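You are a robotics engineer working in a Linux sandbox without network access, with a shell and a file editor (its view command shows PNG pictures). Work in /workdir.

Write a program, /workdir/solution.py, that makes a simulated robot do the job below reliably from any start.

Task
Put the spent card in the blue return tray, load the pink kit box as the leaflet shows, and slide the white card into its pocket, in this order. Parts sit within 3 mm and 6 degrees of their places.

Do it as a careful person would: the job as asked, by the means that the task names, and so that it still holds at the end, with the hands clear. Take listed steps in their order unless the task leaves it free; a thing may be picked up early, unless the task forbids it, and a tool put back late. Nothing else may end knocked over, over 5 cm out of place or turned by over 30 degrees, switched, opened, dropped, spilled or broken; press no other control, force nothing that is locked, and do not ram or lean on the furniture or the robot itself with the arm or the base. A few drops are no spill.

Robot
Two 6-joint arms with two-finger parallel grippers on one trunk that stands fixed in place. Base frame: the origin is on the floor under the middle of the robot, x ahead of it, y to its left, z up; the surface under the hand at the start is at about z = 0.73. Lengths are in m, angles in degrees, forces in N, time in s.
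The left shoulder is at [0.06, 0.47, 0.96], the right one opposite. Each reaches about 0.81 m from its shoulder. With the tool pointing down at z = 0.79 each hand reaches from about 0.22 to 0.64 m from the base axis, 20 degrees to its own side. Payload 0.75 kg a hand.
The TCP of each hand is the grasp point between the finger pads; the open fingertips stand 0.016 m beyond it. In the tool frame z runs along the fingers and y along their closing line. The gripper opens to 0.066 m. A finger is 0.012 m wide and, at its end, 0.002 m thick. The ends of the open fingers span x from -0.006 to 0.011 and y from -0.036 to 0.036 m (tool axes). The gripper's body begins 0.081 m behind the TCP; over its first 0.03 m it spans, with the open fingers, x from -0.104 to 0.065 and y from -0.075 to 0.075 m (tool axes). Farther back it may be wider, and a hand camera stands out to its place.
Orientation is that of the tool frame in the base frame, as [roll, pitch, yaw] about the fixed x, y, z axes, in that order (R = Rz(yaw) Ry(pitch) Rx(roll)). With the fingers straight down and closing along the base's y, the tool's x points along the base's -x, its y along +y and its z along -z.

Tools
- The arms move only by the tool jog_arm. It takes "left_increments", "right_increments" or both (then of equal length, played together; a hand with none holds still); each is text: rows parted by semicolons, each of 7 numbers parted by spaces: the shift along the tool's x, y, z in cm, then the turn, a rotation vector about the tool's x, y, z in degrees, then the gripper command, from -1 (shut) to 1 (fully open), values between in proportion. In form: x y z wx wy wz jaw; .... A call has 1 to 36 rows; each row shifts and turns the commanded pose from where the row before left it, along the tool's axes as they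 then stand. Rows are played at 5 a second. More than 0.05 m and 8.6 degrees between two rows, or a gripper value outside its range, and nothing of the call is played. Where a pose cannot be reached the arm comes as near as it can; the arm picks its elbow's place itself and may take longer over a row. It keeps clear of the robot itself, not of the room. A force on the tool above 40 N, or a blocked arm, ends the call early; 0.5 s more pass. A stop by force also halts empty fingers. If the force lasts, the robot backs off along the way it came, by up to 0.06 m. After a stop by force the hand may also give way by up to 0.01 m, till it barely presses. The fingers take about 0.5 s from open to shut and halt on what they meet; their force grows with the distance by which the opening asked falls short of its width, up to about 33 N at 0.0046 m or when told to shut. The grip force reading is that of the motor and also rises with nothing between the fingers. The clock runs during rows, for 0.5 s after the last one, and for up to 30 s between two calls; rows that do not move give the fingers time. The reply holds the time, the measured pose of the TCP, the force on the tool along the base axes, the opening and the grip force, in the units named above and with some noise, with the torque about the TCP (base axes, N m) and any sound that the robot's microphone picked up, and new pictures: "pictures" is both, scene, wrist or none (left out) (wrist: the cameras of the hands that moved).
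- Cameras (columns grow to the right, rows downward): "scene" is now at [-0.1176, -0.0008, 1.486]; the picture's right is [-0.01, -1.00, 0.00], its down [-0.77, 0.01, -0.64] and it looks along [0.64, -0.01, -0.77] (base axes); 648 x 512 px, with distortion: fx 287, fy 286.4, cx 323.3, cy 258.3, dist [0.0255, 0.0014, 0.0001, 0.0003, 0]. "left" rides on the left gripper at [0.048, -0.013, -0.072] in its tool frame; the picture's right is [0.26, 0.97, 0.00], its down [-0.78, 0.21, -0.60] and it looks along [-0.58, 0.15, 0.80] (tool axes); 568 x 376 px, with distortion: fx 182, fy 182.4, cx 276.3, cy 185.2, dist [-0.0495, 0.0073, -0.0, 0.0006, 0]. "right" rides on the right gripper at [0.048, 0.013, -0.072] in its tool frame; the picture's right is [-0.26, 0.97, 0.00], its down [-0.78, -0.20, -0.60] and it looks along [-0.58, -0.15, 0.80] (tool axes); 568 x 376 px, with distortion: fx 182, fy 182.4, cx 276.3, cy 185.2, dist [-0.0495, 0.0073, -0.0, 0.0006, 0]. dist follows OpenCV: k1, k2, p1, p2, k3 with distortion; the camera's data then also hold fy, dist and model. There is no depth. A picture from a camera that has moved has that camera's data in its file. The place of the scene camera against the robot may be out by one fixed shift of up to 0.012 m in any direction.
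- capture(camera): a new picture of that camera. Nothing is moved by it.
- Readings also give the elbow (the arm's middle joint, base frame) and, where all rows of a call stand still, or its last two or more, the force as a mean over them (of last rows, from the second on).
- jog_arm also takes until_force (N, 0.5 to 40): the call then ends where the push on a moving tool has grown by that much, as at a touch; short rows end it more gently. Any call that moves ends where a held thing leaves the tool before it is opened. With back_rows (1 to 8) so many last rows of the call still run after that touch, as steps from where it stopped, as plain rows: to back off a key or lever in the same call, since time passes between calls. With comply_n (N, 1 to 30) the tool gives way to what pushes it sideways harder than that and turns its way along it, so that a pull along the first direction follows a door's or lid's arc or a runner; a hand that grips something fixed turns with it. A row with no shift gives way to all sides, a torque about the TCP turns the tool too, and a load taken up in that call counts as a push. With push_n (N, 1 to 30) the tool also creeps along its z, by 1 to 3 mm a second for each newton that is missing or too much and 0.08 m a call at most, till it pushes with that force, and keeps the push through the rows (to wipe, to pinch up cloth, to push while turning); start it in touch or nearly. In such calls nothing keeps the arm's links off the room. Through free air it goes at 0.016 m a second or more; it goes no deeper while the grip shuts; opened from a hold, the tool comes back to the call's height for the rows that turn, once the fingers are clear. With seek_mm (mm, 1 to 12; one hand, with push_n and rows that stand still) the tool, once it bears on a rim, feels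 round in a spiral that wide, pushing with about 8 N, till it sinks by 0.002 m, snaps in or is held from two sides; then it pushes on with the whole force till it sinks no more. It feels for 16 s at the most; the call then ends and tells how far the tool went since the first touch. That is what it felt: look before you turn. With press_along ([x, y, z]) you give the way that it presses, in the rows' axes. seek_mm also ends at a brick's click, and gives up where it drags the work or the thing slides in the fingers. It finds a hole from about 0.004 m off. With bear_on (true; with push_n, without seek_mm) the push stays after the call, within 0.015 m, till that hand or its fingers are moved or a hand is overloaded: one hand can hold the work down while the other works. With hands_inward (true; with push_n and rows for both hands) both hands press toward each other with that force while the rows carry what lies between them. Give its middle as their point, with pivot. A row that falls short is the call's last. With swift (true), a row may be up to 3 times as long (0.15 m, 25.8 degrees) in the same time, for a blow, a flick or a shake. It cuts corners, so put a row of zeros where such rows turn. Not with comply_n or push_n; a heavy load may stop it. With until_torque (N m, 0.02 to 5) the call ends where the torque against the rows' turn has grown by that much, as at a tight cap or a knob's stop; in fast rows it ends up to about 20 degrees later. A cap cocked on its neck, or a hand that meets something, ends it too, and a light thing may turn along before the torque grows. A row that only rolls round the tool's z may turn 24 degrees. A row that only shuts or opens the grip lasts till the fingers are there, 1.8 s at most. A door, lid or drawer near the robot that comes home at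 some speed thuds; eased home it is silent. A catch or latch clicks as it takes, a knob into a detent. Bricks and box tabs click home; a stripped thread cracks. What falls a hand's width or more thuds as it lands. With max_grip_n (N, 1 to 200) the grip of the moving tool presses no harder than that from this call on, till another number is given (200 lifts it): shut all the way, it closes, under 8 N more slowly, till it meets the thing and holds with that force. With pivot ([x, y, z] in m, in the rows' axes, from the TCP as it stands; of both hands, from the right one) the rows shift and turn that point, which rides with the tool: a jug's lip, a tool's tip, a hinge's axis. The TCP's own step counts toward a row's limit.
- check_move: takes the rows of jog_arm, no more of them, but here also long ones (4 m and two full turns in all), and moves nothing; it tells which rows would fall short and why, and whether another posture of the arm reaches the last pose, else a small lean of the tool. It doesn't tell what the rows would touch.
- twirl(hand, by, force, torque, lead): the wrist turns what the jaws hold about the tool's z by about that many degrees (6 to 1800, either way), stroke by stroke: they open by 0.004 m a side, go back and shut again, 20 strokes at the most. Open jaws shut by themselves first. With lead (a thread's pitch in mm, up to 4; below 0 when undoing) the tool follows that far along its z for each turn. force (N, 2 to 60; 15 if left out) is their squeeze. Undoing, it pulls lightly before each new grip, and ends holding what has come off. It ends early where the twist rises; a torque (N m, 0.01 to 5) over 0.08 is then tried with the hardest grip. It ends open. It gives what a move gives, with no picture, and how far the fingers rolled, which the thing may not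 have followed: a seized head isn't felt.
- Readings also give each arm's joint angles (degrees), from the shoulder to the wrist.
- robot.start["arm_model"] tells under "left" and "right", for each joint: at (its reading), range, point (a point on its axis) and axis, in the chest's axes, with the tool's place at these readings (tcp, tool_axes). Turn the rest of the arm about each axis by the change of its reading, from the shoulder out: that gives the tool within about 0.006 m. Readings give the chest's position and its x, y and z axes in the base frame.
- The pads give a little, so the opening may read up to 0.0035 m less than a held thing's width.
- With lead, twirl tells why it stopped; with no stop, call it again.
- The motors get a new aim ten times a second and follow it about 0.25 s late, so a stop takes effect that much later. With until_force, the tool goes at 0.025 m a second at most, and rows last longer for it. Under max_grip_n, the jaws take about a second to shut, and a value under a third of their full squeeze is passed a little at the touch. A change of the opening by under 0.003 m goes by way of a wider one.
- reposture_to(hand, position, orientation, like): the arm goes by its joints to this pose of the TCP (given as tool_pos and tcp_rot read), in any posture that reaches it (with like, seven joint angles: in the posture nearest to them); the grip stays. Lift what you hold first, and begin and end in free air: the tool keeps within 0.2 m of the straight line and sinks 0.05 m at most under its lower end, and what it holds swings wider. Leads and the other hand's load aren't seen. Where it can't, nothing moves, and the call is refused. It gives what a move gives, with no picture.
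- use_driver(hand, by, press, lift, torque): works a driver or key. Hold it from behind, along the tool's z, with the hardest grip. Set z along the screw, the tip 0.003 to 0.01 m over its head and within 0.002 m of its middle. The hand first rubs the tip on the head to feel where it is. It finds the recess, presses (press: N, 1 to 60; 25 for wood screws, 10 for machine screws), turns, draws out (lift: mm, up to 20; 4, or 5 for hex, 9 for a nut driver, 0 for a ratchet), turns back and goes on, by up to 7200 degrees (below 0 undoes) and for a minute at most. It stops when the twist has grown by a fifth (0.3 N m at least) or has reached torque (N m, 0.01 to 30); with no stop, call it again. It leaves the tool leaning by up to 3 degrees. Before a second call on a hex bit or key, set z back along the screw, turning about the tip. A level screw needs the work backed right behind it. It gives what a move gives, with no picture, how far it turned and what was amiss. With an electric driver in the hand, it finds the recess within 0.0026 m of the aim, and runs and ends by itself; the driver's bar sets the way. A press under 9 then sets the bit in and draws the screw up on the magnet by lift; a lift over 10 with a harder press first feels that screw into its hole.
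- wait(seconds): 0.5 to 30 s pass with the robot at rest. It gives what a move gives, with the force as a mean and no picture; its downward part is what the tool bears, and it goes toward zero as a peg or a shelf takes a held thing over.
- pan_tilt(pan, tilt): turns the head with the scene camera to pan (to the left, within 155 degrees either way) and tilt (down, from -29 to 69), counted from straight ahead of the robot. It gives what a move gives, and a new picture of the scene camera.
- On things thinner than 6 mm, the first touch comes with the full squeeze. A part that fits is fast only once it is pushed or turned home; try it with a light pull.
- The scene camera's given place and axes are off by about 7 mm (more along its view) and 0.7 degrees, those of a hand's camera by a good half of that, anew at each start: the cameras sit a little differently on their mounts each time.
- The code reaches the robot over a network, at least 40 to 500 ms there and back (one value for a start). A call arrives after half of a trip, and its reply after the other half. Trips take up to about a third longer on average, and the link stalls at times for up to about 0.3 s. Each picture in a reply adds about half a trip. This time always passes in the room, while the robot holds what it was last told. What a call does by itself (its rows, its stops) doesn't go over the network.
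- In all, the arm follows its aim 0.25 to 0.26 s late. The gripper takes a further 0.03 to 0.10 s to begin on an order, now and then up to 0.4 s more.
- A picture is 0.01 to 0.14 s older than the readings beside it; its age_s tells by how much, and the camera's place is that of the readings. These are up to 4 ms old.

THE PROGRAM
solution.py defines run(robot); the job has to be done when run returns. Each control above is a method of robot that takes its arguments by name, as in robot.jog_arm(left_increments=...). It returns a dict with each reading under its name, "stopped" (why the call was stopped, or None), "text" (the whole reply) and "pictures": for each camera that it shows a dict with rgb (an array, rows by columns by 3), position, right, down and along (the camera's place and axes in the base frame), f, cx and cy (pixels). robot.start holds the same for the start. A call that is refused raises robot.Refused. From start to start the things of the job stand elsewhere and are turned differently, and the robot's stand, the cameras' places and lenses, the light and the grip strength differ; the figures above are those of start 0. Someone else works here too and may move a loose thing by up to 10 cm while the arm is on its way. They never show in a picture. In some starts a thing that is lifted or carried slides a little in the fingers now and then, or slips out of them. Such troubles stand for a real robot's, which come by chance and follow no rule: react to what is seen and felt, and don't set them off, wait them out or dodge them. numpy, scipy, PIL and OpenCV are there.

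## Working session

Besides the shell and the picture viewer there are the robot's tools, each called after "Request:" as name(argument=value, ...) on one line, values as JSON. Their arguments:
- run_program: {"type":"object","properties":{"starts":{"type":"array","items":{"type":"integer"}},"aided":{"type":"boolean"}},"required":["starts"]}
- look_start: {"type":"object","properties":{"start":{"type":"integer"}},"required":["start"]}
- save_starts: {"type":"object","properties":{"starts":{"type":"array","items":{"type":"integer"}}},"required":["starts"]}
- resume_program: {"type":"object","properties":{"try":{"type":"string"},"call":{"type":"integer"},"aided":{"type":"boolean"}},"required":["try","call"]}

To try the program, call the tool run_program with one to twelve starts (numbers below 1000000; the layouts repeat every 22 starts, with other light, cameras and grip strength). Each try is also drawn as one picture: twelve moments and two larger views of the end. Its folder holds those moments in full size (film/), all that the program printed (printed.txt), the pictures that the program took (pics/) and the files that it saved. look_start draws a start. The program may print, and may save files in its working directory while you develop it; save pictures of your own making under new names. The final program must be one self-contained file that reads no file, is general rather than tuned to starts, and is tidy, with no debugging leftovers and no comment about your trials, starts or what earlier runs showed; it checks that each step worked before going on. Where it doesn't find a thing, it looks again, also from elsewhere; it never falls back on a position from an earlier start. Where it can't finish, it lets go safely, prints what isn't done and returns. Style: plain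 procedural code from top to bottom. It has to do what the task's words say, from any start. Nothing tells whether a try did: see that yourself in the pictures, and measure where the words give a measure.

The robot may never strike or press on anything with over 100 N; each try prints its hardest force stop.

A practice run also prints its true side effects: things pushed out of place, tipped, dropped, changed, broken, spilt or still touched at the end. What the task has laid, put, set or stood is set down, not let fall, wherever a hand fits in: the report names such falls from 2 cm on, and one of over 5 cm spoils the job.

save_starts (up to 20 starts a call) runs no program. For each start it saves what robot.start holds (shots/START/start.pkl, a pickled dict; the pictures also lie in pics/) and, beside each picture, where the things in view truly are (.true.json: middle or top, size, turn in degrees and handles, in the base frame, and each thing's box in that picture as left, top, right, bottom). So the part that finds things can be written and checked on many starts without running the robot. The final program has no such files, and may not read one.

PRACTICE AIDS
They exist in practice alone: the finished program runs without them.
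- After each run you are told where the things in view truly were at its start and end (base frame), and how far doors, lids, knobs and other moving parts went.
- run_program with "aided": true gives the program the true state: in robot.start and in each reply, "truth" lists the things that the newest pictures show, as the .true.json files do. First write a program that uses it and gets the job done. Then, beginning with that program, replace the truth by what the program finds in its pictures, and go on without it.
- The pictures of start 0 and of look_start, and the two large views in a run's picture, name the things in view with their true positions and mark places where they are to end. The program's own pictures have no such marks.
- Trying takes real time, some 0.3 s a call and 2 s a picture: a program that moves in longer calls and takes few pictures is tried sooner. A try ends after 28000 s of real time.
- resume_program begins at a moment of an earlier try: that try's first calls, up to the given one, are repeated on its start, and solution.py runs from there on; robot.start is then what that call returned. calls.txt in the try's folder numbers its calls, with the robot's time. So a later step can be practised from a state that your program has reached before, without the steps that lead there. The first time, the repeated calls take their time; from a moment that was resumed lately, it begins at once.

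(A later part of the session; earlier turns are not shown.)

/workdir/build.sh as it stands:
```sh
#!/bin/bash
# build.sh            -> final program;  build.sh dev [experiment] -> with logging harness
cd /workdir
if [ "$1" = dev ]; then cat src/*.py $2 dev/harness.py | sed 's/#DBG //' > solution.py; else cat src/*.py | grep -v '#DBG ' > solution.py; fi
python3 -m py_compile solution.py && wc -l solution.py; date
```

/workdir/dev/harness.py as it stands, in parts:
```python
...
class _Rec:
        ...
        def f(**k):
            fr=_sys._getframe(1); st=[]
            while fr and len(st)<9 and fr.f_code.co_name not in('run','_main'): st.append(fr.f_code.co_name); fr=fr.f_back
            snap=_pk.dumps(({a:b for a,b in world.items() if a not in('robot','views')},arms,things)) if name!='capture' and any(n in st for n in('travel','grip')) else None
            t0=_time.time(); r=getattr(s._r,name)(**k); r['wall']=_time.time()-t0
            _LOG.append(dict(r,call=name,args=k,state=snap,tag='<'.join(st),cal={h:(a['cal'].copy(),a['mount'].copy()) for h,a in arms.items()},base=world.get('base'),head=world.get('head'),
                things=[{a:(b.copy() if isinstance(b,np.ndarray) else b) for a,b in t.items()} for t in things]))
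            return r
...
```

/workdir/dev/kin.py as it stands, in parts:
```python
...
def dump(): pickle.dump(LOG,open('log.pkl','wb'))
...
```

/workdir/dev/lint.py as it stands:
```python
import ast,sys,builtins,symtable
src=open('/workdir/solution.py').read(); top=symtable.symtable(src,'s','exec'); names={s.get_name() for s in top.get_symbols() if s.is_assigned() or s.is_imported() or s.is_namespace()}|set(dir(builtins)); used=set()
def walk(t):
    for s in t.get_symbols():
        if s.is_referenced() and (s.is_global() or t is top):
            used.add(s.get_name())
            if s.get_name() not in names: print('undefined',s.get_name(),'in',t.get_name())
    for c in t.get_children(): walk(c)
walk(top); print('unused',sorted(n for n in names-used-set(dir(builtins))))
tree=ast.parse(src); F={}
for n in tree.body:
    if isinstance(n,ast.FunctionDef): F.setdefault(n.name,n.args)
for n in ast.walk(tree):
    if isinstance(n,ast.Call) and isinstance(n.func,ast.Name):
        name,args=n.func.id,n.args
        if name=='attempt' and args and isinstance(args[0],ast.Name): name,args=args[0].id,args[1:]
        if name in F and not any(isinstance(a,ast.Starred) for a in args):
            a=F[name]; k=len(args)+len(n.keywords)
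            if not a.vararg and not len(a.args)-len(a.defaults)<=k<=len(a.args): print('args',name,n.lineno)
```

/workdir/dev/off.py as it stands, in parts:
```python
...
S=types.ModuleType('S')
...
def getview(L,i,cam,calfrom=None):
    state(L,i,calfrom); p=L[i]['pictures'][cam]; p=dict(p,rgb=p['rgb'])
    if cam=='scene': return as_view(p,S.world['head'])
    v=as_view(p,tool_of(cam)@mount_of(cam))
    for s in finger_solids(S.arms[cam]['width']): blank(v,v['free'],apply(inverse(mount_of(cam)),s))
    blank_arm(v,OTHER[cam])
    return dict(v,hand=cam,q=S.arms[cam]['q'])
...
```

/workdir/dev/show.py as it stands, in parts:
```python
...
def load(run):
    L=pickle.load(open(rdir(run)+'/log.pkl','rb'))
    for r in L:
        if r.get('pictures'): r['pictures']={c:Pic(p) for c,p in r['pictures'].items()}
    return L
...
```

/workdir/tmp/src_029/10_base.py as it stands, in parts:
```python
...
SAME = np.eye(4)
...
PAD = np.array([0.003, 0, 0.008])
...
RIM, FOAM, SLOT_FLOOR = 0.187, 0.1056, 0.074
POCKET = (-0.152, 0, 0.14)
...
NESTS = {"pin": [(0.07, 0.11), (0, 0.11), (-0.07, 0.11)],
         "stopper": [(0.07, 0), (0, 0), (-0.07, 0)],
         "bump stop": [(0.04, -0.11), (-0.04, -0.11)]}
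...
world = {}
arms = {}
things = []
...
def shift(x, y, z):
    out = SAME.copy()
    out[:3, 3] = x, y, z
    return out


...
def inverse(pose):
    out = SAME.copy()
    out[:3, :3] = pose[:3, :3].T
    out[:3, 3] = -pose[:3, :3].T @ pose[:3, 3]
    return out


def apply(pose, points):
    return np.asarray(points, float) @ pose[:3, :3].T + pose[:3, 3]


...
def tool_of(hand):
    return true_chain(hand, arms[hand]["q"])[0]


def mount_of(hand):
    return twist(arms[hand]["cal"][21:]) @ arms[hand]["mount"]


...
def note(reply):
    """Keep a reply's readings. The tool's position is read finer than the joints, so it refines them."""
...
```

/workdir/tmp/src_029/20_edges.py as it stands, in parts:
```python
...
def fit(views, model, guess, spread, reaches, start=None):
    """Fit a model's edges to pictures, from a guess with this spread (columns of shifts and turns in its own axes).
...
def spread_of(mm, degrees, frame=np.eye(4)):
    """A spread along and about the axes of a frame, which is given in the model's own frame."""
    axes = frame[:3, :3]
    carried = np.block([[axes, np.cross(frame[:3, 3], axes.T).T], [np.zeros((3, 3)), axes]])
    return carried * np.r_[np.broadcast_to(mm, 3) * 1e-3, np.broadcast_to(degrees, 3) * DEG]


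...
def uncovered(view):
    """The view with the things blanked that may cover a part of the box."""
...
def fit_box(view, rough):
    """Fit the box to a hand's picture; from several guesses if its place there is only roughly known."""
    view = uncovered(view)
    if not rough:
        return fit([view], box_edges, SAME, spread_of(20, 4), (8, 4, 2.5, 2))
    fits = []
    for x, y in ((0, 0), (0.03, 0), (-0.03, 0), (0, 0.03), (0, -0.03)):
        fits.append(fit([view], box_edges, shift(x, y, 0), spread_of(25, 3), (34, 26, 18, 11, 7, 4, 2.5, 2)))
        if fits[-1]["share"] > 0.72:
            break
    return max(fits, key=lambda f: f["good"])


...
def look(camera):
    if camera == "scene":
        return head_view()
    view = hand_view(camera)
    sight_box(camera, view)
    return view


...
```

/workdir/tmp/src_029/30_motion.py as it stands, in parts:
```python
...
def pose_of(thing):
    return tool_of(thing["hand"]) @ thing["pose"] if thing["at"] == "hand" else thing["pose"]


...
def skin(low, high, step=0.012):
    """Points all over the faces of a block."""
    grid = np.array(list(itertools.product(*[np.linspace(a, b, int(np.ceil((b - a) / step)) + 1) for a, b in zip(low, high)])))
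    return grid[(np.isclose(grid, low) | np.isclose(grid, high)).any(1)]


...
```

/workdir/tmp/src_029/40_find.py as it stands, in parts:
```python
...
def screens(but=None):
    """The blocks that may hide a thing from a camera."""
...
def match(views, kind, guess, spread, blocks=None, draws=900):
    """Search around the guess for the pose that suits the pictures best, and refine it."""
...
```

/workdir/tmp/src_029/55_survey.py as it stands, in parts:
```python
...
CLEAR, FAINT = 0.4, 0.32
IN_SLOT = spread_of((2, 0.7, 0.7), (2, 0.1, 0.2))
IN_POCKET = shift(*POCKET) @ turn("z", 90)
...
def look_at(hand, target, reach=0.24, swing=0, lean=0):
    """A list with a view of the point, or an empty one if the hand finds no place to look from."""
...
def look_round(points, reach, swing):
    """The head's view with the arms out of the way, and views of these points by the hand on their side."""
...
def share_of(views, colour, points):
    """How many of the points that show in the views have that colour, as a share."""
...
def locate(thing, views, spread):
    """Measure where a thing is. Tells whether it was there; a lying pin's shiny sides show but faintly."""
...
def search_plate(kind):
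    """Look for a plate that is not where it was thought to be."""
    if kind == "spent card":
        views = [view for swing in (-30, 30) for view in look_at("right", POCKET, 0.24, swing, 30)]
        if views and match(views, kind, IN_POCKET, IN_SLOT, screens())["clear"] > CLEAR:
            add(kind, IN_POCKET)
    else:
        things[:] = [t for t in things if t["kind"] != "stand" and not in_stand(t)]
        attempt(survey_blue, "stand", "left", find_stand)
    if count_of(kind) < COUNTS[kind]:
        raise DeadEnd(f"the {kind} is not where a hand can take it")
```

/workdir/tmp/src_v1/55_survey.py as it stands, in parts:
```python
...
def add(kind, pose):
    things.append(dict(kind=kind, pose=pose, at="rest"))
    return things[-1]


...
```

```bash
cd /workdir; export OPENBLAS_NUM_THREADS=1; python3 - <<'E'
p='src/20_edges.py'; s=open(p).read()
s=s.replace('''    """Fit the box to a hand's picture; from several guesses if its place there is only roughly known."""
    view = uncovered(view)
    if not rough:
        return fit([view], box_edges, SAME, spread_of(20, 4), (8, 4, 2.5, 2))
''','''    """Fit the box to a hand's picture; from several guesses if its place there is only roughly known.

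    Where few edges show, a loose fit can slide along them; so once the arm is calibrated, it must beat a tight one clearly.
    """
    view = uncovered(view)
    if not rough:
        loose = fit([view], box_edges, SAME, spread_of(20, 4), (8, 4, 2.5, 2))
        tight = fit([view], box_edges, SAME, spread_of(2.5, 0.5), (4, 2.5, 2))
        return tight if arms[view["hand"]]["settled"] and 1.1 * tight["good"] + 3 > loose["good"] else loose
''')
open(p,'w').write(s)
E
cat > dev/cl.py <<'E'
"""closed-loop replay of the calibration over logged runs; yardstick: seated parts' believed offset"""
import sys; sys.path.insert(0,'/workdir/dev')
from off import *
import copy
name=sys.argv[1]; exec(open('/workdir/dev/variants.py').read()); out=[]
for run in sys.argv[2:]:
    L=load(run); i0=next(i for i,r in enumerate(L) if r.get('state') and 'survey' in r['tag'])
    w,a,t=pickle.loads(L[i0]['state']); S.world.update(w); S.arms.update(a)
    class R:
        def capture(s,camera): p=s.r['pictures'][camera]; return dict(s.r,pictures={camera:dict(p,rgb=p['rgb'])})
    rb=S.world['robot']=R()
    for i in range(i0,len(L)-1):
        r=rb.r=L[i]; note(r)
        if r['call']!='capture' or r['args']['camera']=='scene': continue
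        h=r['args']['camera']; S.things[:]=[dict(t) for t in r['things']]
        before=apply(tool_of(h),PAD); look(h); jump=apply(tool_of(h),PAD)-before
        j=next((j for j in range(i+1,len(L)) if L[j]['call']!='capture'),i)
        held=[t for t in L[j]['things'] if t['at']=='hand' and t['hand']==h]; foot=old=kind=None
        if held and 'lower' in r['tag']:
            kind=held[0]['kind']; cal=S.arms[h]['cal']; m=mount_of(h); S.arms[h]['cal']=L[j]['cal'][h][0]; old=pose_of(held[0])[:3,3]; incam=inverse(mount_of(h))@held[0]['pose']; S.arms[h]['cal']=cal
            foot=(tool_of(h)@m@incam)[:3,3]
        out.append((run,i,h,r['tag'],jump,kind,foot,old))
pickle.dump(out,open(f'/workdir/tmp/cl_{name}_{sys.argv[2]}.pkl','wb'))
E
echo "pass" > dev/variants.py
cat > dev/cl2.py <<'E'
import sys,glob; sys.path.insert(0,'/workdir/dev')
from off import *
for name in sys.argv[1:]:
    O=sum((pickle.load(open(f,'rb')) for f in sorted(glob.glob(f'/workdir/tmp/cl_{name}_*.pkl'))),[])
    J=np.array([np.linalg.norm(o[4])*1e3 for o in O if 'lower' in o[3]]); print(name,'jumps in lower',np.percentile(J,[50,90,99,100]),(J>2).sum())
    for kind in NESTS:
        E=[]
        for o in O:
            if o[5]==kind and o[7][2]<FOAM-.006 and o[7][2]>.08:
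                n=min(NESTS[kind],key=lambda p:np.linalg.norm(o[7][:2]-p)); E.append(np.r_[o[6][:2]-n,o[7][:2]-n]*1e3)
        E=np.array(E); a,b=np.linalg.norm(E[:,:2],axis=1),np.linalg.norm(E[:,2:],axis=1)
        print('  ',kind,len(E),'new: mean',E[:,:2].mean(0),'sd',E[:,:2].std(0),'pct',np.percentile(a,[50,90,100]),'| logged: mean',E[:,2:].mean(0),'sd',E[:,2:].std(0),np.percentile(b,[50,90,100]))
E
(time python3 dev/cl.py A 28.135 28.136 28.137 28.138 28.139 28.140) 2>&1 | grep "real\|Error" & python3 dev/cl.py A 28.141 28.142 28.143 28.144 28.145 28.146; wait; python3 dev/cl2.py A; python3 dev/rp3.py | tail -16
```

```text
real	1m6.461s
A jumps in lower [0.34 1.09 2.24 4.38] 22
   pin 3 new: mean [-0.02  0.06] sd [0.88 0.5 ] pct [1.03 1.25 1.31] | logged: mean [-0.2   0.07] sd [0.79 0.5 ] [0.85 1.24 1.34]
181 shift [ 0.32 -0.31 -0.89] sd [0.2  0.18 0.26] 114 0.75
   applied [-0.2   0.43  0.06]
184 shift [-0.86  0.28  0.59] sd [0.23 0.17 0.2 ] 119 0.74
   applied [ 0.83 -0.22 -0.53]
186 shift [ 0.32 -0.02  0.42] sd [0.15 0.16 0.18] 86 0.70
   applied [-0.25 -0.01 -0.21]
191 shift [ 0.34 -0.35  0.11] sd [0.14 0.15 0.15] 83 0.73
   applied [-0.3   0.26  0.05]
195 shift [-0.23  0.13 -0.05] sd [0.15 0.15 0.18] 118 0.74
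   applied [ 0.26 -0.08  0.08]
199 shift [ 0.06 -0.06  0.42] sd [0.15 0.14 0.16] 95 0.73
   applied [ 0.01  0.05 -0.22]
205 shift [ 0.48 -0.07  0.21] sd [0.15 0.12 0.13] 93 0.75
   applied [-0.41  0.03 -0.05]
208 shift [-0.07 -0.04 -0.03] sd [0.16 0.12 0.11] 97 0.73
   applied [0.09 0.05 0.09]Traceback (most recent call last):
  File "/workdir/dev/cl2.py", line 11, in <module>
    E=np.array(E); a,b=np.linalg.norm(E[:,:2],axis=1),np.linalg.norm(E[:,2:],axis=1)
                                      ~^^^^^^
IndexError: too many indices for array: array is 1-dimensional, but 2 were indexed
```

```bash
cd /workdir; export OPENBLAS_NUM_THREADS=1; python3 - <<'E'
p='dev/cl.py'; s=open(p).read()
a=s.index("        before=apply"); b=s.index("        out.append")
s=s[:a]+'''        before=apply(tool_of(h),PAD); v=look(h); jump=apply(tool_of(h),PAD)-before
        held=[t for t in S.things if t['at']=='hand' and t['hand']==h]; foot=old=kind=None
        if held and 'lower' in r['tag'] and held[0]['kind'] in NESTS and .08<pose_of(held[0])[2,3]<FOAM-.003:
            th=held[0]; kind=th['kind']; locate(th,[v],spread_of((3.5,.7,3.5),(1,3,1.5),inverse(th['pose'])@shift(*PAD)))
            foot=pose_of(th)[:3,3]; cal=S.arms[h]['cal']; incam=inverse(mount_of(h))@th['pose']; S.arms[h]['cal']=L[i+1]['cal'][h][0]; old=(tool_of(h)@mount_of(h)@incam)[:3,3]; S.arms[h]['cal']=cal
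'''+s[b:]
s=s.replace("out=[]","out=[]; S.dbg=lambda *a:0")
open(p,'w').write(s)
E
(time python3 dev/cl.py A 28.135 28.136 28.137 28.138 28.139 28.140) 2>&1 | grep "real\|Error" & python3 dev/cl.py A 28.141 28.142 28.143 28.144 28.145 28.146; wait; python3 dev/cl2.py A
```

```text
real	1m9.134s
A jumps in lower [0.34 1.09 2.24 4.38] 22
   pin 34 new: mean [ 0.28 -0.24] sd [1.23 0.69] pct [1.11 2.17 3.57] | logged: mean [ 0.19 -0.2 ] sd [1.1  0.68] [0.89 2.24 3.03]
   stopper 37 new: mean [ 0.09 -0.58] sd [0.93 0.71] pct [0.95 1.84 3.18] | logged: mean [-0.26 -0.52] sd [0.9  0.68] [0.95 1.95 3.2 ]
   bump stop 27 new: mean [ 0.13 -0.06] sd [1.01 0.59] pct [0.67 1.8  3.58] | logged: mean [ 0.05 -0.12] sd [1.01 0.58] [0.73 1.73 3.57]
```

```bash
cd /workdir; export OPENBLAS_NUM_THREADS=1; python3 - <<'E'
import sys,glob; sys.path.insert(0,'/workdir/dev')
from off import *
O=sum((pickle.load(open(f,'rb')) for f in sorted(glob.glob('/workdir/tmp/cl_A_*.pkl'))),[])
for o in O:
    if np.linalg.norm(o[4])>.0025 and 'lower' in o[3] or np.linalg.norm(o[4])>.005: print(o[0],o[1],o[2],o[3][15:50],o[4]*1e3)
print()
for o in O:
    if o[5]:
        n=min(NESTS[o[5]],key=lambda p:np.linalg.norm(o[7][:2]-p)); e=(o[6][:2]-n)*1e3
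        if np.linalg.norm(e)>2.2: print(o[0],o[1],o[2],o[5],n,e,(o[7][:2]-n)*1e3,'z %.1f'%(o[6][2]*1e3))
E
grep -n "tight" src/20_edges.py
```

```text
28.135 514 left check_hold<lower<put<advance<attemp [-2.57 -0.46 -0.06]
28.138 97 right check_hold<lower<put<advance<attemp [-1.32 -1.23 -1.87]
28.138 169 left look_at<call_helper<lower<put<advan [-1.64  0.57 -2.73]
28.138 421 right check_hold<lower<put<advance<attemp [ 4.36  0.42 -0.04]
28.139 290 right check_hold<lower<put<advance<attemp [ 1.84 -1.4  -0.99]
28.139 402 left check_hold<lower<put<advance<attemp [-2.06 -1.71 -0.86]
28.140 120 right check_hold<lower<put<advance<attemp [ 0.58 -1.09 -3.18]
28.140 405 right check_seat<put<advance<attempt<achi [4.84 1.59 0.1 ]

28.136 201 left pin (-0.07, 0.11) [ 1.73 -1.36] [-0.5  -1.32] z 99.7
28.136 359 right bump stop (0.04, -0.11) [ 3.52 -0.61] [ 3.53 -0.58] z 94.6
28.137 164 left pin (0, 0.11) [-3.41 -2.44] [-5.08 -2.41] z 104.6
28.137 183 left pin (0, 0.11) [ 3.06 -0.26] [ 1.76 -0.2 ] z 95.0
28.138 116 right pin (0.07, 0.11) [1.76 1.66] [1.72 1.59] z 96.3
28.139 121 left pin (0.07, 0.11) [-4.13  1.21] [-4.15  1.32] z 102.4
28.140 104 left pin (0.07, 0.11) [-3.52  0.59] [-2.88  0.97] z 95.2
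28.140 391 right bump stop (-0.04, -0.11) [1.51 4.4 ] [1.4  4.35] z 101.9
28.141 206 left pin (-0.07, 0.11) [-1.09  2.06] [-1.26  2.08] z 104.5
28.143 122 left pin (0.07, 0.11) [-2.56  0.27] [8.39 0.22] z 100.5
28.144 243 right stopper (0.07, 0) [-2.18 -2.32] [-2.21 -2.31] z 97.5
315:    Where few edges show, a loose fit can slide along them; so once the arm is calibrated, it must beat a tight one clearly.
320:        tight = fit([view], box_edges, SAME, spread_of(2.5, 0.5), (4, 2.5, 2))
321:        return tight if arms[view["hand"]]["settled"] and 1.1 * tight["good"] + 3 > loose["good"] else loose
```

```bash
cd /workdir; export OPENBLAS_NUM_THREADS=1; python3 - <<'E'
p='src/55_survey.py'; s=open(p).read()
s=s.replace('''        views = [view for swing in (-30, 30) for view in look_at("right", POCKET, 0.24, swing, 30)]
        if views and match(views, kind, IN_POCKET, IN_SLOT, screens())["clear"] > CLEAR:
            add(kind, IN_POCKET)
''','''        views = look_round([], 0, 0) + look_at("right", POCKET, 0.24, 30, 45)
        if share_of(views, "yellow", apply(IN_POCKET, skin((-0.07, 0, 0.02), (0.07, 0, 0.04)))) > 0.35:
            add(kind, IN_POCKET)
''')
open(p,'w').write(s)
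E
python3 - <<'E'
import sys; sys.path.insert(0,'/workdir/dev')
from off import *
W=apply(IN_POCKET,skin((-0.07,0,0.02),(0.07,0,0.04)))
for s in range(135,147):
    L=load(f'28.{s}'); sc=[i for i,r in enumerate(L) if r['call']=='capture' and r['args']['camera']=='scene' and 'look_round' in r['tag']]
    a=[]
    for i in (sc[0],sc[-1]):
        v=getview(L,i,'scene'); a.append('%d: %.2f'%(i,share_of([v],'yellow',W)))
    print(s,a,end='; ')
E
echo; for s in 147 155 157 158; do echo $s; ls runs/029_start$s/pics | grep png | python3 -c "
import sys
F=[(int(f[:3]),f[4]) for f in sys.stdin]
P=[a[0] for a,b in zip(F,F[1:]) if b[0]==a[0]+1 and {a[1],b[1]}=={'l','r'}]
G=[]
for p in P:
    if G and p-G[-1][-1]<14: G[-1].append(p)
    else: G.append([p])
print([(g[0],g[-1],len(g)) for g in G if len(g)>6])"; done
```

```text
135 ['34: 0.99', '241: 0.00']; 136 ['34: 0.99', '46: 0.97']; 137 ['34: 1.00', '367: 0.00']; 138 ['34: 1.00', '46: 1.00']; 139 ['34: 0.99', '245: 0.00']; 140 ['34: 1.00', '46: 1.00']; 141 ['34: 1.00', '363: 0.00']; 142 ['34: 0.92', '393: 0.00']; 143 ['34: 0.99', '46: 0.98']; 144 ['34: 1.00', '254: 0.00']; 145 ['34: 1.00', '211: 0.00']; 146 ['34: 0.97', '325: 0.00']; 
147
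[(242, 287, 12), (306, 355, 13), (405, 435, 9), (518, 546, 9), (563, 633, 15), (649, 686, 9), (705, 796, 19)]
155
[(236, 256, 7), (280, 325, 12), (342, 363, 7), (387, 409, 7), (495, 531, 9), (547, 603, 13), (618, 651, 9)]
157
[(193, 236, 12), (352, 396, 12), (411, 443, 9), (470, 513, 12), (610, 686, 16), (702, 741, 9), (757, 791, 9)]
158
[(283, 322, 12), (412, 451, 12), (523, 622, 21), (637, 672, 9), (688, 739, 12)]
```

```bash
cd /workdir; ./build.sh; python3 dev/lint.py; cp solution.py tmp/final_031.py; rm -rf tmp/src_031; cp -r src tmp/src_031; ./build.sh dev; df -h /workdir | tail -1
```

```text
2254 solution.py
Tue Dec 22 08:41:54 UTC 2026
unused ['run']
2327 solution.py
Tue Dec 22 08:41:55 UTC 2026
/dev/vda        252G   12G   70G  14% /
```

Request:
run_program(starts=[147,152,155,157,158,159,160,161,162,163,164,165], aided=true)

```text
start 147: the program ran to its end; ended at 1572 s after 764 calls; force stops 1, the hardest at 41 N; side effects: none; picture: runs/031_start147/film.png
truly, at the start (base frame, m): spent card middle [0.418, 0.0, 0.907], turned -90.0 degrees; blue return tray top [0.653, -0.377, 0.733], turned -87.0 degrees; divider middle [0.544, 0.443, 0.786], turned -75.0 degrees; divider middle [0.557, 0.395, 0.786], turned -75.0 degrees; flanged pin middle [0.351, -0.198, 0.755], turned 111.0 degrees; flanged pin middle [0.488, -0.529, 0.755], turned 84.0 degrees; flanged pin middle [0.525, -0.233, 0.755], turned 113.0 degrees; hex stopper middle [0.341, -0.253, 0.747], turned 64.0 degrees; hex stopper middle [0.492, -0.4, 0.751], turned -56.0 degrees; hex stopper middle [0.409, -0.351, 0.751], turned 34.0 degrees; bump stop middle [0.343, -0.417, 0.753], turned -69.0 degrees; bump stop middle [0.336, -0.525, 0.753], turned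 36.0 degrees; order card middle [0.571, 0.346, 0.775], turned 15.0 degrees; kit box middle [0.564, 0.0, 0.844], turned -90.0 degrees; picking tray middle [0.47, -0.365, 0.735], turned -90.0 degrees
truly, at the end (base frame, m): spent card middle [0.664, -0.372, 0.735], turned 91.0 degrees; blue return tray top [0.653, -0.377, 0.733], turned -87.0 degrees; divider middle [0.571, -0.056, 0.852], turned 90.0 degrees; divider middle [0.57, 0.054, 0.852], turned -90.0 degrees; flanged pin middle [0.501, 0.109, 0.849], turned -52.0 degrees; flanged pin middle [0.641, 0.11, 0.849], turned 174.0 degrees; flanged pin middle [0.571, 0.109, 0.849], turned 143.0 degrees; hex stopper middle [0.502, -0.001, 0.844], turned 30.0 degrees; hex stopper middle [0.642, -0.001, 0.844], turned -88.0 degrees; hex stopper middle [0.573, 0.0, 0.844], turned -30.0 degrees; bump stop middle [0.612, -0.111, 0.847], turned -175.0 degrees; bump stop middle [0.533, -0.111, 0.847], turned 16.0 degrees; order card middle [0.417, -0.002, 0.907], turned -90.0 degrees; picking tray middle [0.47, -0.365, 0.735], turned -90.0 degrees; slotted stand middle [0.557, 0.395, 0.745], turned -75.0 degrees

start 152: the program ran to its end; ended at 1196 s after 555 calls; force stops 0; side effects: none; picture: runs/031_start152/film.png
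truly, at the start (base frame, m): spent card middle [0.368, 0.05, 0.907], turned -90.0 degrees; blue return tray top [0.632, -0.324, 0.733], turned -105.0 degrees; divider middle [0.516, 0.489, 0.786], turned -89.0 degrees; divider middle [0.517, 0.439, 0.786], turned -89.0 degrees; flanged pin middle [0.36, -0.387, 0.759], turned 151.0 degrees; flanged pin middle [0.353, -0.228, 0.759], turned 82.0 degrees; flanged pin middle [0.499, -0.361, 0.759], turned 23.0 degrees; hex stopper middle [0.293, -0.369, 0.747], turned 95.0 degrees; hex stopper middle [0.292, -0.466, 0.747], turned 20.0 degrees; hex stopper middle [0.29, -0.209, 0.747], turned -153.0 degrees; bump stop middle [0.291, -0.01, 0.753], turned -172.0 degrees; bump stop middle [0.286, -0.098, 0.753], turned 58.0 degrees; order card middle [0.518, 0.388, 0.775], turned 1.0 degrees; kit box middle [0.514, 0.05, 0.844], turned -90.0 degrees; picking tray middle [0.429, -0.307, 0.735], turned -89.0 degrees
truly, at the end (base frame, m): spent card middle [0.639, -0.324, 0.735], turned -107.0 degrees; blue return tray top [0.625, -0.323, 0.733], turned -108.0 degrees; divider middle [0.52, 0.105, 0.852], turned -91.0 degrees; divider middle [0.521, -0.005, 0.852], turned -91.0 degrees; flanged pin middle [0.452, 0.16, 0.849], turned -99.0 degrees; flanged pin middle [0.523, 0.159, 0.849], turned 92.0 degrees; flanged pin middle [0.592, 0.159, 0.849], turned 81.0 degrees; hex stopper middle [0.452, 0.05, 0.844], turned -31.0 degrees; hex stopper middle [0.522, 0.05, 0.844], turned -30.0 degrees; hex stopper middle [0.592, 0.049, 0.844], turned 90.0 degrees; bump stop middle [0.56, -0.061, 0.847], turned -132.0 degrees; bump stop middle [0.481, -0.06, 0.847], turned 108.0 degrees; order card middle [0.367, 0.051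, 0.907], turned -90.0 degrees; slotted stand middle [0.517, 0.439, 0.745], turned -89.0 degrees; picking tray middle [0.428, -0.307, 0.735], turned -88.0 degrees

start 155: the program ran to its end; ended at 1007 s after 509 calls; force stops 0; side effects: none; picture: runs/031_start155/film.png
truly, at the start (base frame, m): spent card middle [0.368, 0.05, 0.907], turned -90.0 degrees; blue return tray top [0.656, -0.356, 0.733], turned -68.0 degrees; divider middle [0.588, 0.488, 0.786], turned -105.0 degrees; divider middle [0.575, 0.44, 0.786], turned -105.0 degrees; flanged pin middle [0.428, -0.252, 0.759], turned -105.0 degrees; flanged pin middle [0.501, -0.46, 0.755], turned -17.0 degrees; flanged pin middle [0.265, -0.214, 0.755], turned -135.0 degrees; hex stopper middle [0.294, -0.277, 0.747], turned 42.0 degrees; hex stopper middle [0.407, -0.482, 0.747], turned 119.0 degrees; hex stopper middle [0.361, -0.265, 0.751], turned 126.0 degrees; bump stop middle [0.302, -0.119, 0.753], turned -41.0 degrees; bump stop middle [0.29, -0.41, 0.753], turned -39.0 degrees; order card middle [0.562, 0.391, 0.775], turned -15.0 degrees; kit box middle [0.514, 0.05, 0.844], turned -90.0 degrees; picking tray middle [0.42, -0.315, 0.735], turned -90.0 degrees
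truly, at the end (base frame, m): spent card middle [0.663, -0.351, 0.735], turned 109.0 degrees; blue return tray top [0.656, -0.355, 0.733], turned -68.0 degrees; divider middle [0.52, -0.005, 0.852], turned -90.0 degrees; divider middle [0.519, 0.105, 0.852], turned -90.0 degrees; flanged pin middle [0.451, 0.16, 0.849], turned 104.0 degrees; flanged pin middle [0.521, 0.16, 0.849], turned 123.0 degrees; flanged pin middle [0.59, 0.159, 0.849], turned 1.0 degrees; hex stopper middle [0.45, 0.049, 0.844], turned 149.0 degrees; hex stopper middle [0.59, 0.05, 0.844], turned -90.0 degrees; hex stopper middle [0.521, 0.05, 0.844], turned -150.0 degrees; bump stop middle [0.481, -0.059, 0.847], turned -65.0 degrees; bump stop middle [0.56, -0.06, 0.847], turned 34.0 degrees; order card middle [0.365, 0.049, 0.907], turned -90.0 degrees; picking tray middle [0.42, -0.315, 0.735], turned -90.0 degrees; slotted stand middle [0.575, 0.44, 0.745], turned -105.0 degrees

start 157: the program ran to its end; ended at 1186 s after 731 calls; force stops 0; side effects: none; picture: runs/031_start157/film.png
truly, at the start (base frame, m): spent card middle [0.368, 0.05, 0.907], turned -90.0 degrees; blue return tray top [0.701, -0.317, 0.733], turned -85.0 degrees; divider middle [0.603, 0.436, 0.786], turned -93.0 degrees; divider middle [0.6, 0.386, 0.786], turned -93.0 degrees; flanged pin middle [0.292, -0.307, 0.755], turned -67.0 degrees; flanged pin middle [0.285, -0.245, 0.755], turned 140.0 degrees; flanged pin middle [0.5, -0.3, 0.759], turned -148.0 degrees; hex stopper middle [0.299, -0.078, 0.747], turned 50.0 degrees; hex stopper middle [0.376, -0.32, 0.751], turned 85.0 degrees; hex stopper middle [0.286, -0.411, 0.747], turned -116.0 degrees; bump stop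 middle [0.293, -0.169, 0.753], turned -131.0 degrees; bump stop middle [0.407, -0.399, 0.757], turned -39.0 degrees; order card middle [0.598, 0.335, 0.775], turned -3.0 degrees; picking tray middle [0.426, -0.328, 0.735], turned -93.0 degrees; kit box middle [0.514, 0.05, 0.844], turned -90.0 degrees
truly, at the end (base frame, m): spent card middle [0.715, -0.315, 0.735], turned -86.0 degrees; blue return tray top [0.702, -0.317, 0.733], turned -87.0 degrees; divider middle [0.525, -0.003, 0.852], turned -90.0 degrees; divider middle [0.526, 0.107, 0.852], turned -90.0 degrees; flanged pin middle [0.526, 0.161, 0.849], turned -66.0 degrees; flanged pin middle [0.455, 0.163, 0.849], turned -129.0 degrees; flanged pin middle [0.595, 0.161, 0.849], turned -84.0 degrees; hex stopper middle [0.595, 0.051, 0.844], turned 30.0 degrees; hex stopper middle [0.524, 0.051, 0.844], turned 30.0 degrees; hex stopper middle [0.455, 0.053, 0.844], turned -150.0 degrees; bump stop middle [0.484, -0.057, 0.847], turned -150.0 degrees; bump stop middle [0.563, -0.058, 0.847], turned -129.0 degrees; order card middle [0.37, 0.053, 0.907], turned -90.0 degrees; picking tray middle [0.426, -0.328, 0.735], turned -93.0 degrees; slotted stand middle [0.6, 0.386, 0.745], turned -93.0 degrees

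start 158: the program ran to its end; ended at 1606 s after 732 calls; force stops 0; side effects: none; picture: runs/031_start158/film.png
truly, at the start (base frame, m): spent card middle [0.418, 0.0, 0.907], turned -90.0 degrees; blue return tray top [0.648, -0.389, 0.733], turned -85.0 degrees; divider middle [0.588, 0.435, 0.786], turned -100.0 degrees; divider middle [0.58, 0.385, 0.786], turned -100.0 degrees; flanged pin middle [0.334, -0.367, 0.755], turned -111.0 degrees; flanged pin middle [0.457, -0.239, 0.755], turned -47.0 degrees; flanged pin middle [0.513, -0.431, 0.759], turned 31.0 degrees; hex stopper middle [0.336, -0.106, 0.747], turned -149.0 degrees; hex stopper middle [0.336, -0.175, 0.747], turned 85.0 degrees; hex stopper middle [0.373, -0.243, 0.747], turned -23.0 degrees; bump stop middle [0.528, -0.365, 0.757], turned -79.0 degrees; bump stop middle [0.494, -0.52, 0.753], turned -121.0 degrees; order card middle [0.571, 0.335, 0.775], turned -10.0 degrees; kit box middle [0.564, 0.0, 0.844], turned -90.0 degrees; picking tray middle [0.47, -0.365, 0.735], turned -90.0 degrees
truly, at the end (base frame, m): spent card middle [0.659, -0.386, 0.735], turned -84.0 degrees; blue return tray top [0.647, -0.389, 0.733], turned -86.0 degrees; divider middle [0.571, 0.056, 0.852], turned -90.0 degrees; divider middle [0.571, -0.054, 0.852], turned 90.0 degrees; flanged pin middle [0.572, 0.111, 0.849], turned 79.0 degrees; flanged pin middle [0.504, 0.111, 0.849], turned 39.0 degrees; flanged pin middle [0.642, 0.111, 0.849], turned -158.0 degrees; hex stopper middle [0.573, 0.001, 0.844], turned -150.0 degrees; hex stopper middle [0.643, 0.0, 0.844], turned -150.0 degrees; hex stopper middle [0.503, 0.001, 0.844], turned -30.0 degrees; bump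 stop middle [0.533, -0.109, 0.847], turned -11.0 degrees; bump stop middle [0.613, -0.108, 0.847], turned -77.0 degrees; order card middle [0.418, 0.001, 0.907], turned -90.0 degrees; picking tray middle [0.443, -0.368, 0.735], turned -90.0 degrees; slotted stand middle [0.58, 0.385, 0.745], turned -100.0 degrees

start 159: the program ran to its end; ended at 1258 s after 614 calls; force stops 0; side effects: none; picture: runs/031_start159/film.png
truly, at the start (base frame, m): spent card middle [0.418, 0.05, 0.907], turned -90.0 degrees; blue return tray top [0.678, -0.361, 0.733], turned -88.0 degrees; divider middle [0.44, 0.464, 0.786], turned -62.0 degrees; divider middle [0.463, 0.42, 0.786], turned -62.0 degrees; flanged pin middle [0.342, -0.138, 0.755], turned -173.0 degrees; flanged pin middle [0.351, -0.353, 0.755], turned -168.0 degrees; flanged pin middle [0.34, -0.218, 0.755], turned -136.0 degrees; hex stopper middle [0.34, 0.104, 0.747], turned -6.0 degrees; hex stopper middle [0.419, -0.257, 0.751], turned 110.0 degrees; hex stopper middle [0.622, -0.201, 0.747], turned 85.0 degrees; bump stop middle [0.54, -0.281, 0.757], turned -73.0 degrees; bump stop middle [0.515, -0.479, 0.753], turned 15.0 degrees; order card middle [0.487, 0.375, 0.775], turned 28.0 degrees; kit box middle [0.564, 0.05, 0.844], turned -90.0 degrees; picking tray middle [0.47, -0.315, 0.735], turned -90.0 degrees; slotted stand middle [0.463, 0.42, 0.745], turned -62.0 degrees
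truly, at the end (base frame, m): spent card middle [0.688, -0.351, 0.735], turned -85.0 degrees; blue return tray top [0.679, -0.359, 0.733], turned -88.0 degrees; divider middle [0.57, 0.106, 0.852], turned -90.0 degrees; divider middle [0.572, -0.005, 0.852], turned -90.0 degrees; flanged pin middle [0.641, 0.16, 0.849], turned -101.0 degrees; flanged pin middle [0.5, 0.16, 0.849], turned 63.0 degrees; flanged pin middle [0.571, 0.161, 0.849], turned -7.0 degrees; hex stopper middle [0.642, 0.05, 0.844], turned -89.0 degrees; hex stopper middle [0.571, 0.051, 0.844], turned 30.0 degrees; hex stopper middle [0.501, 0.05, 0.844], turned -31.0 degrees; bump stop middle [0.612, -0.059, 0.847], turned -49.0 degrees; bump stop middle [0.532, -0.06, 0.847], turned 45.0 degrees; order card middle [0.416, 0.051, 0.907], turned -90.0 degrees; slotted stand middle [0.463, 0.42, 0.745], turned -62.0 degrees; picking tray middle [0.47, -0.315, 0.735], turned -90.0 degrees

start 160: the program ran to its end; ended at 999 s after 600 calls; force stops 0; side effects: none; picture: runs/031_start160/film.png
truly, at the start (base frame, m): spent card middle [0.368, -0.05, 0.907], turned -90.0 degrees; blue return tray top [0.623, -0.458, 0.733], turned -105.0 degrees; divider middle [0.584, 0.328, 0.786], turned -117.0 degrees; divider middle [0.561, 0.283, 0.786], turned -117.0 degrees; flanged pin middle [0.442, -0.381, 0.759], turned 11.0 degrees; flanged pin middle [0.293, -0.395, 0.755], turned 101.0 degrees; flanged pin middle [0.306, -0.223, 0.755], turned -144.0 degrees; hex stopper middle [0.282, -0.301, 0.747], turned 166.0 degrees; hex stopper middle [0.458, -0.57, 0.747], turned 86.0 degrees; hex stopper middle [0.287, -0.077, 0.747], turned 70.0 degrees; bump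 stop middle [0.421, -0.48, 0.757], turned -102.0 degrees; bump stop middle [0.304, -0.568, 0.753], turned -83.0 degrees; order card middle [0.538, 0.238, 0.775], turned -27.0 degrees; kit box middle [0.514, -0.05, 0.844], turned -90.0 degrees; picking tray middle [0.42, -0.415, 0.735], turned -90.0 degrees; slotted stand middle [0.561, 0.283, 0.745], turned -117.0 degrees
truly, at the end (base frame, m): spent card middle [0.629, -0.453, 0.735], turned -106.0 degrees; blue return tray top [0.62, -0.456, 0.733], turned -106.0 degrees; divider middle [0.52, -0.104, 0.852], turned 90.0 degrees; divider middle [0.521, 0.006, 0.852], turned -90.0 degrees; flanged pin middle [0.592, 0.061, 0.849], turned -50.0 degrees; flanged pin middle [0.521, 0.062, 0.849], turned 32.0 degrees; flanged pin middle [0.452, 0.061, 0.849], turned -44.0 degrees; hex stopper middle [0.521, -0.049, 0.844], turned 90.0 degrees; hex stopper middle [0.592, -0.048, 0.844], turned 90.0 degrees; hex stopper middle [0.453, -0.048, 0.844], turned -30.0 degrees; bump stop middle [0.562, -0.16, 0.847], turned -153.0 degrees; bump stop middle [0.482, -0.158, 0.847], turned -23.0 degrees; order card middle [0.367, -0.05, 0.907], turned -90.0 degrees; picking tray middle [0.42, -0.415, 0.735], turned -90.0 degrees; return tray middle [0.62, -0.456, 0.752], turned -106.0 degrees

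start 161: the program ran to its end; ended at 1094 s after 562 calls; force stops 0; side effects: none; picture: runs/031_start161/film.png
truly, at the start (base frame, m): spent card middle [0.368, 0.05, 0.907], turned -90.0 degrees; blue return tray top [0.67, -0.313, 0.733], turned -98.0 degrees; divider middle [0.441, 0.446, 0.786], turned -119.0 degrees; divider middle [0.417, 0.403, 0.786], turned -119.0 degrees; flanged pin middle [0.369, -0.396, 0.759], turned 128.0 degrees; flanged pin middle [0.412, -0.226, 0.759], turned 83.0 degrees; flanged pin middle [0.475, -0.448, 0.755], turned 167.0 degrees; hex stopper middle [0.286, -0.346, 0.747], turned 50.0 degrees; hex stopper middle [0.289, -0.194, 0.747], turned 62.0 degrees; hex stopper middle [0.39, -0.285, 0.751], turned 105.0 degrees; bump stop middle [0.489, -0.284, 0.757], turned 50.0 degrees; bump stop middle [0.324, -0.483, 0.753], turned -154.0 degrees; order card middle [0.392, 0.359, 0.775], turned -29.0 degrees; kit box middle [0.514, 0.05, 0.844], turned -90.0 degrees; picking tray middle [0.42, -0.315, 0.735], turned -90.0 degrees
truly, at the end (base frame, m): spent card middle [0.682, -0.312, 0.735], turned -98.0 degrees; blue return tray top [0.669, -0.313, 0.733], turned -99.0 degrees; divider middle [0.52, -0.004, 0.852], turned 90.0 degrees; divider middle [0.521, 0.105, 0.852], turned -90.0 degrees; flanged pin middle [0.449, 0.161, 0.849], turned 8.0 degrees; flanged pin middle [0.521, 0.16, 0.849], turned 125.0 degrees; flanged pin middle [0.591, 0.16, 0.849], turned -53.0 degrees; hex stopper middle [0.45, 0.05, 0.844], turned 151.0 degrees; hex stopper middle [0.591, 0.05, 0.844], turned 92.0 degrees; hex stopper middle [0.52, 0.051, 0.844], turned -150.0 degrees; bump stop middle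 [0.561, -0.06, 0.847], turned 60.0 degrees; bump stop middle [0.48, -0.06, 0.847], turned -14.0 degrees; order card middle [0.365, 0.051, 0.907], turned -90.0 degrees; slotted stand middle [0.417, 0.403, 0.745], turned -119.0 degrees; picking tray middle [0.421, -0.314, 0.735], turned -90.0 degrees

start 162: the program ran to its end; ended at 1153 s after 587 calls; force stops 0; side effects: none; picture: runs/031_start162/film.png
truly, at the start (base frame, m): spent card middle [0.368, -0.05, 0.907], turned -90.0 degrees; blue return tray top [0.632, -0.448, 0.733], turned -73.0 degrees; divider middle [0.498, 0.348, 0.786], turned -68.0 degrees; divider middle [0.517, 0.302, 0.786], turned -68.0 degrees; flanged pin middle [0.301, -0.35, 0.755], turned 136.0 degrees; flanged pin middle [0.302, -0.136, 0.755], turned -30.0 degrees; flanged pin middle [0.327, -0.574, 0.755], turned -142.0 degrees; hex stopper middle [0.415, -0.353, 0.751], turned -72.0 degrees; hex stopper middle [0.401, -0.508, 0.751], turned 7.0 degrees; hex stopper middle [0.295, -0.234, 0.747], turned 9.0 degrees; bump stop middle [0.454, -0.415, 0.757], turned -160.0 degrees; bump stop middle [0.411, -0.278, 0.753], turned -94.0 degrees; order card middle [0.535, 0.255, 0.775], turned 22.0 degrees; scrap tray middle [0.465, 0.775, 0.752], turned -90.0 degrees; picking tray middle [0.424, -0.419, 0.735], turned -89.0 degrees; return tray middle [0.632, -0.448, 0.752], turned -73.0 degrees
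truly, at the end (base frame, m): spent card middle [0.633, -0.447, 0.735], turned 103.0 degrees; blue return tray top [0.625, -0.453, 0.733], turned -74.0 degrees; divider middle [0.519, 0.006, 0.852], turned -90.0 degrees; divider middle [0.518, -0.105, 0.852], turned 90.0 degrees; flanged pin middle [0.451, 0.061, 0.849], turned 127.0 degrees; flanged pin middle [0.591, 0.061, 0.849], turned 10.0 degrees; flanged pin middle [0.52, 0.061, 0.849], turned -156.0 degrees; hex stopper middle [0.591, -0.049, 0.844], turned -90.0 degrees; hex stopper middle [0.521, -0.049, 0.844], turned -28.0 degrees; hex stopper middle [0.451, -0.049, 0.844], turned -90.0 degrees; bump stop middle [0.561, -0.16, 0.847], turned -159.0 degrees; bump stop middle [0.479, -0.16, 0.847], turned 90.0 degrees; order card middle [0.366, -0.049, 0.907], turned -90.0 degrees; picking tray middle [0.424, -0.419, 0.735], turned -89.0 degrees; slotted stand middle [0.517, 0.302, 0.745], turned -68.0 degrees

start 163: the program ran to its end; ended at 1096 s after 474 calls; force stops 0; side effects: none; picture: runs/031_start163/film.png
truly, at the start (base frame, m): spent card middle [0.368, 0.05, 0.907], turned -90.0 degrees; blue return tray top [0.616, -0.315, 0.733], turned -101.0 degrees; divider middle [0.425, 0.443, 0.786], turned -66.0 degrees; divider middle [0.446, 0.397, 0.786], turned -66.0 degrees; flanged pin middle [0.458, -0.192, 0.755], turned -25.0 degrees; flanged pin middle [0.417, -0.372, 0.759], turned -7.0 degrees; flanged pin middle [0.283, -0.311, 0.755], turned 161.0 degrees; hex stopper middle [0.415, -0.315, 0.751], turned -32.0 degrees; hex stopper middle [0.461, -0.259, 0.751], turned -89.0 degrees; hex stopper middle [0.6, -0.484, 0.747], turned -104.0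 degrees; bump stop middle [0.478, -0.315, 0.757], turned -79.0 degrees; bump stop middle [0.324, -0.479, 0.753], turned -17.0 degrees; order card middle [0.466, 0.351, 0.775], turned 24.0 degrees; kit box middle [0.514, 0.05, 0.844], turned -90.0 degrees; picking tray middle [0.42, -0.315, 0.735], turned -90.0 degrees; slotted stand middle [0.446, 0.397, 0.745], turned -66.0 degrees
truly, at the end (base frame, m): spent card middle [0.627, -0.317, 0.735], turned -102.0 degrees; blue return tray top [0.613, -0.316, 0.733], turned -103.0 degrees; divider middle [0.524, 0.104, 0.852], turned -91.0 degrees; divider middle [0.521, -0.006, 0.852], turned -91.0 degrees; flanged pin middle [0.453, 0.16, 0.849], turned -65.0 degrees; flanged pin middle [0.594, 0.158, 0.849], turned 13.0 degrees; flanged pin middle [0.524, 0.159, 0.849], turned 131.0 degrees; hex stopper middle [0.453, 0.05, 0.844], turned -30.0 degrees; hex stopper middle [0.523, 0.05, 0.844], turned -151.0 degrees; hex stopper middle [0.593, 0.048, 0.844], turned -150.0 degrees; bump stop middle [0.561, -0.061, 0.847], turned -159.0 degrees; bump stop middle [0.482, -0.06, 0.847], turned -66.0 degrees; order card middle [0.367, 0.051, 0.907], turned -91.0 degrees; slotted stand middle [0.446, 0.396, 0.745], turned -66.0 degrees; picking tray middle [0.421, -0.315, 0.735], turned -90.0 degrees

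start 164: the program ran to its end; ended at 959 s after 521 calls; force stops 0; side effects: none; picture: runs/031_start164/film.png
truly, at the start (base frame, m): spent card middle [0.368, 0.0, 0.907], turned -90.0 degrees; blue return tray top [0.704, -0.365, 0.733], turned -83.0 degrees; divider middle [0.529, 0.436, 0.786], turned -78.0 degrees; divider middle [0.539, 0.387, 0.786], turned -78.0 degrees; flanged pin middle [0.321, -0.504, 0.755], turned 17.0 degrees; flanged pin middle [0.404, -0.441, 0.759], turned 104.0 degrees; flanged pin middle [0.277, -0.309, 0.755], turned 166.0 degrees; hex stopper middle [0.289, -0.185, 0.747], turned 32.0 degrees; hex stopper middle [0.384, -0.281, 0.751], turned 7.0 degrees; hex stopper middle [0.39, -0.336, 0.751], turned 150.0 degrees; bump stop middle [0.593, -0.437, 0.753], turned 110.0 degrees; bump stop middle [0.284, -0.43, 0.753], turned -102.0 degrees; order card middle [0.55, 0.337, 0.775], turned 12.0 degrees; kit box middle [0.514, 0.0, 0.844], turned -90.0 degrees; picking tray middle [0.419, -0.357, 0.735], turned -92.0 degrees
truly, at the end (base frame, m): spent card middle [0.716, -0.365, 0.735], turned -82.0 degrees; blue return tray top [0.705, -0.363, 0.733], turned -84.0 degrees; divider middle [0.52, 0.055, 0.852], turned -90.0 degrees; divider middle [0.521, -0.054, 0.852], turned 90.0 degrees; flanged pin middle [0.522, 0.11, 0.849], turned -178.0 degrees; flanged pin middle [0.593, 0.11, 0.849], turned -116.0 degrees; flanged pin middle [0.452, 0.11, 0.849], turned 146.0 degrees; hex stopper middle [0.592, -0.001, 0.844], turned 89.0 degrees; hex stopper middle [0.452, 0.001, 0.844], turned -31.0 degrees; hex stopper middle [0.521, 0.001, 0.844], turned -151.0 degrees; bump stop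 middle [0.561, -0.11, 0.847], turned 110.0 degrees; bump stop middle [0.482, -0.11, 0.847], turned 2.0 degrees; order card middle [0.366, -0.001, 0.907], turned -90.0 degrees; picking tray middle [0.42, -0.357, 0.735], turned -92.0 degrees; slotted stand middle [0.539, 0.387, 0.745], turned -78.0 degrees

start 165: the program ran to its end; ended at 957 s after 518 calls; force stops 0; side effects: none; picture: runs/031_start165/film.png
truly, at the start (base frame, m): spent card middle [0.368, 0.05, 0.907], turned -90.0 degrees; blue return tray top [0.692, -0.328, 0.733], turned -70.0 degrees; divider middle [0.411, 0.46, 0.786], turned -89.0 degrees; divider middle [0.412, 0.41, 0.786], turned -89.0 degrees; flanged pin middle [0.285, -0.414, 0.755], turned -46.0 degrees; flanged pin middle [0.285, -0.318, 0.755], turned 50.0 degrees; flanged pin middle [0.404, -0.19, 0.755], turned -67.0 degrees; hex stopper middle [0.313, -0.029, 0.747], turned -70.0 degrees; hex stopper middle [0.366, -0.462, 0.747], turned 124.0 degrees; hex stopper middle [0.4, -0.367, 0.751], turned 145.0 degrees; bump stop middle [0.541, -0.428, 0.753], turned 105.0 degrees; bump stop middle [0.408, -0.253, 0.757], turned 146.0 degrees; order card middle [0.414, 0.359, 0.775], turned 1.0 degrees; kit box middle [0.514, 0.05, 0.844], turned -90.0 degrees; picking tray middle [0.42, -0.315, 0.735], turned -90.0 degrees; slotted stand middle [0.412, 0.41, 0.745], turned -89.0 degrees
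truly, at the end (base frame, m): spent card middle [0.7, -0.324, 0.735], turned 108.0 degrees; blue return tray top [0.691, -0.327, 0.733], turned -69.0 degrees; divider middle [0.519, 0.106, 0.852], turned -90.0 degrees; divider middle [0.522, -0.005, 0.852], turned -90.0 degrees; flanged pin middle [0.522, 0.161, 0.849], turned -26.0 degrees; flanged pin middle [0.592, 0.161, 0.849], turned 60.0 degrees; flanged pin middle [0.452, 0.161, 0.849], turned -87.0 degrees; hex stopper middle [0.451, 0.051, 0.844], turned 152.0 degrees; hex stopper middle [0.522, 0.052, 0.844], turned 91.0 degrees; hex stopper middle [0.591, 0.052, 0.844], turned 91.0 degrees; bump stop middle [0.563, -0.057, 0.847], turned 135.0 degrees; bump stop middle [0.481, -0.059, 0.847], turned 176.0 degrees; order card middle [0.367, 0.05, 0.907], turned -90.0 degrees; slotted stand middle [0.413, 0.408, 0.745], turned -88.0 degrees; picking tray middle [0.42, -0.316, 0.735], turned -90.0 degrees
```

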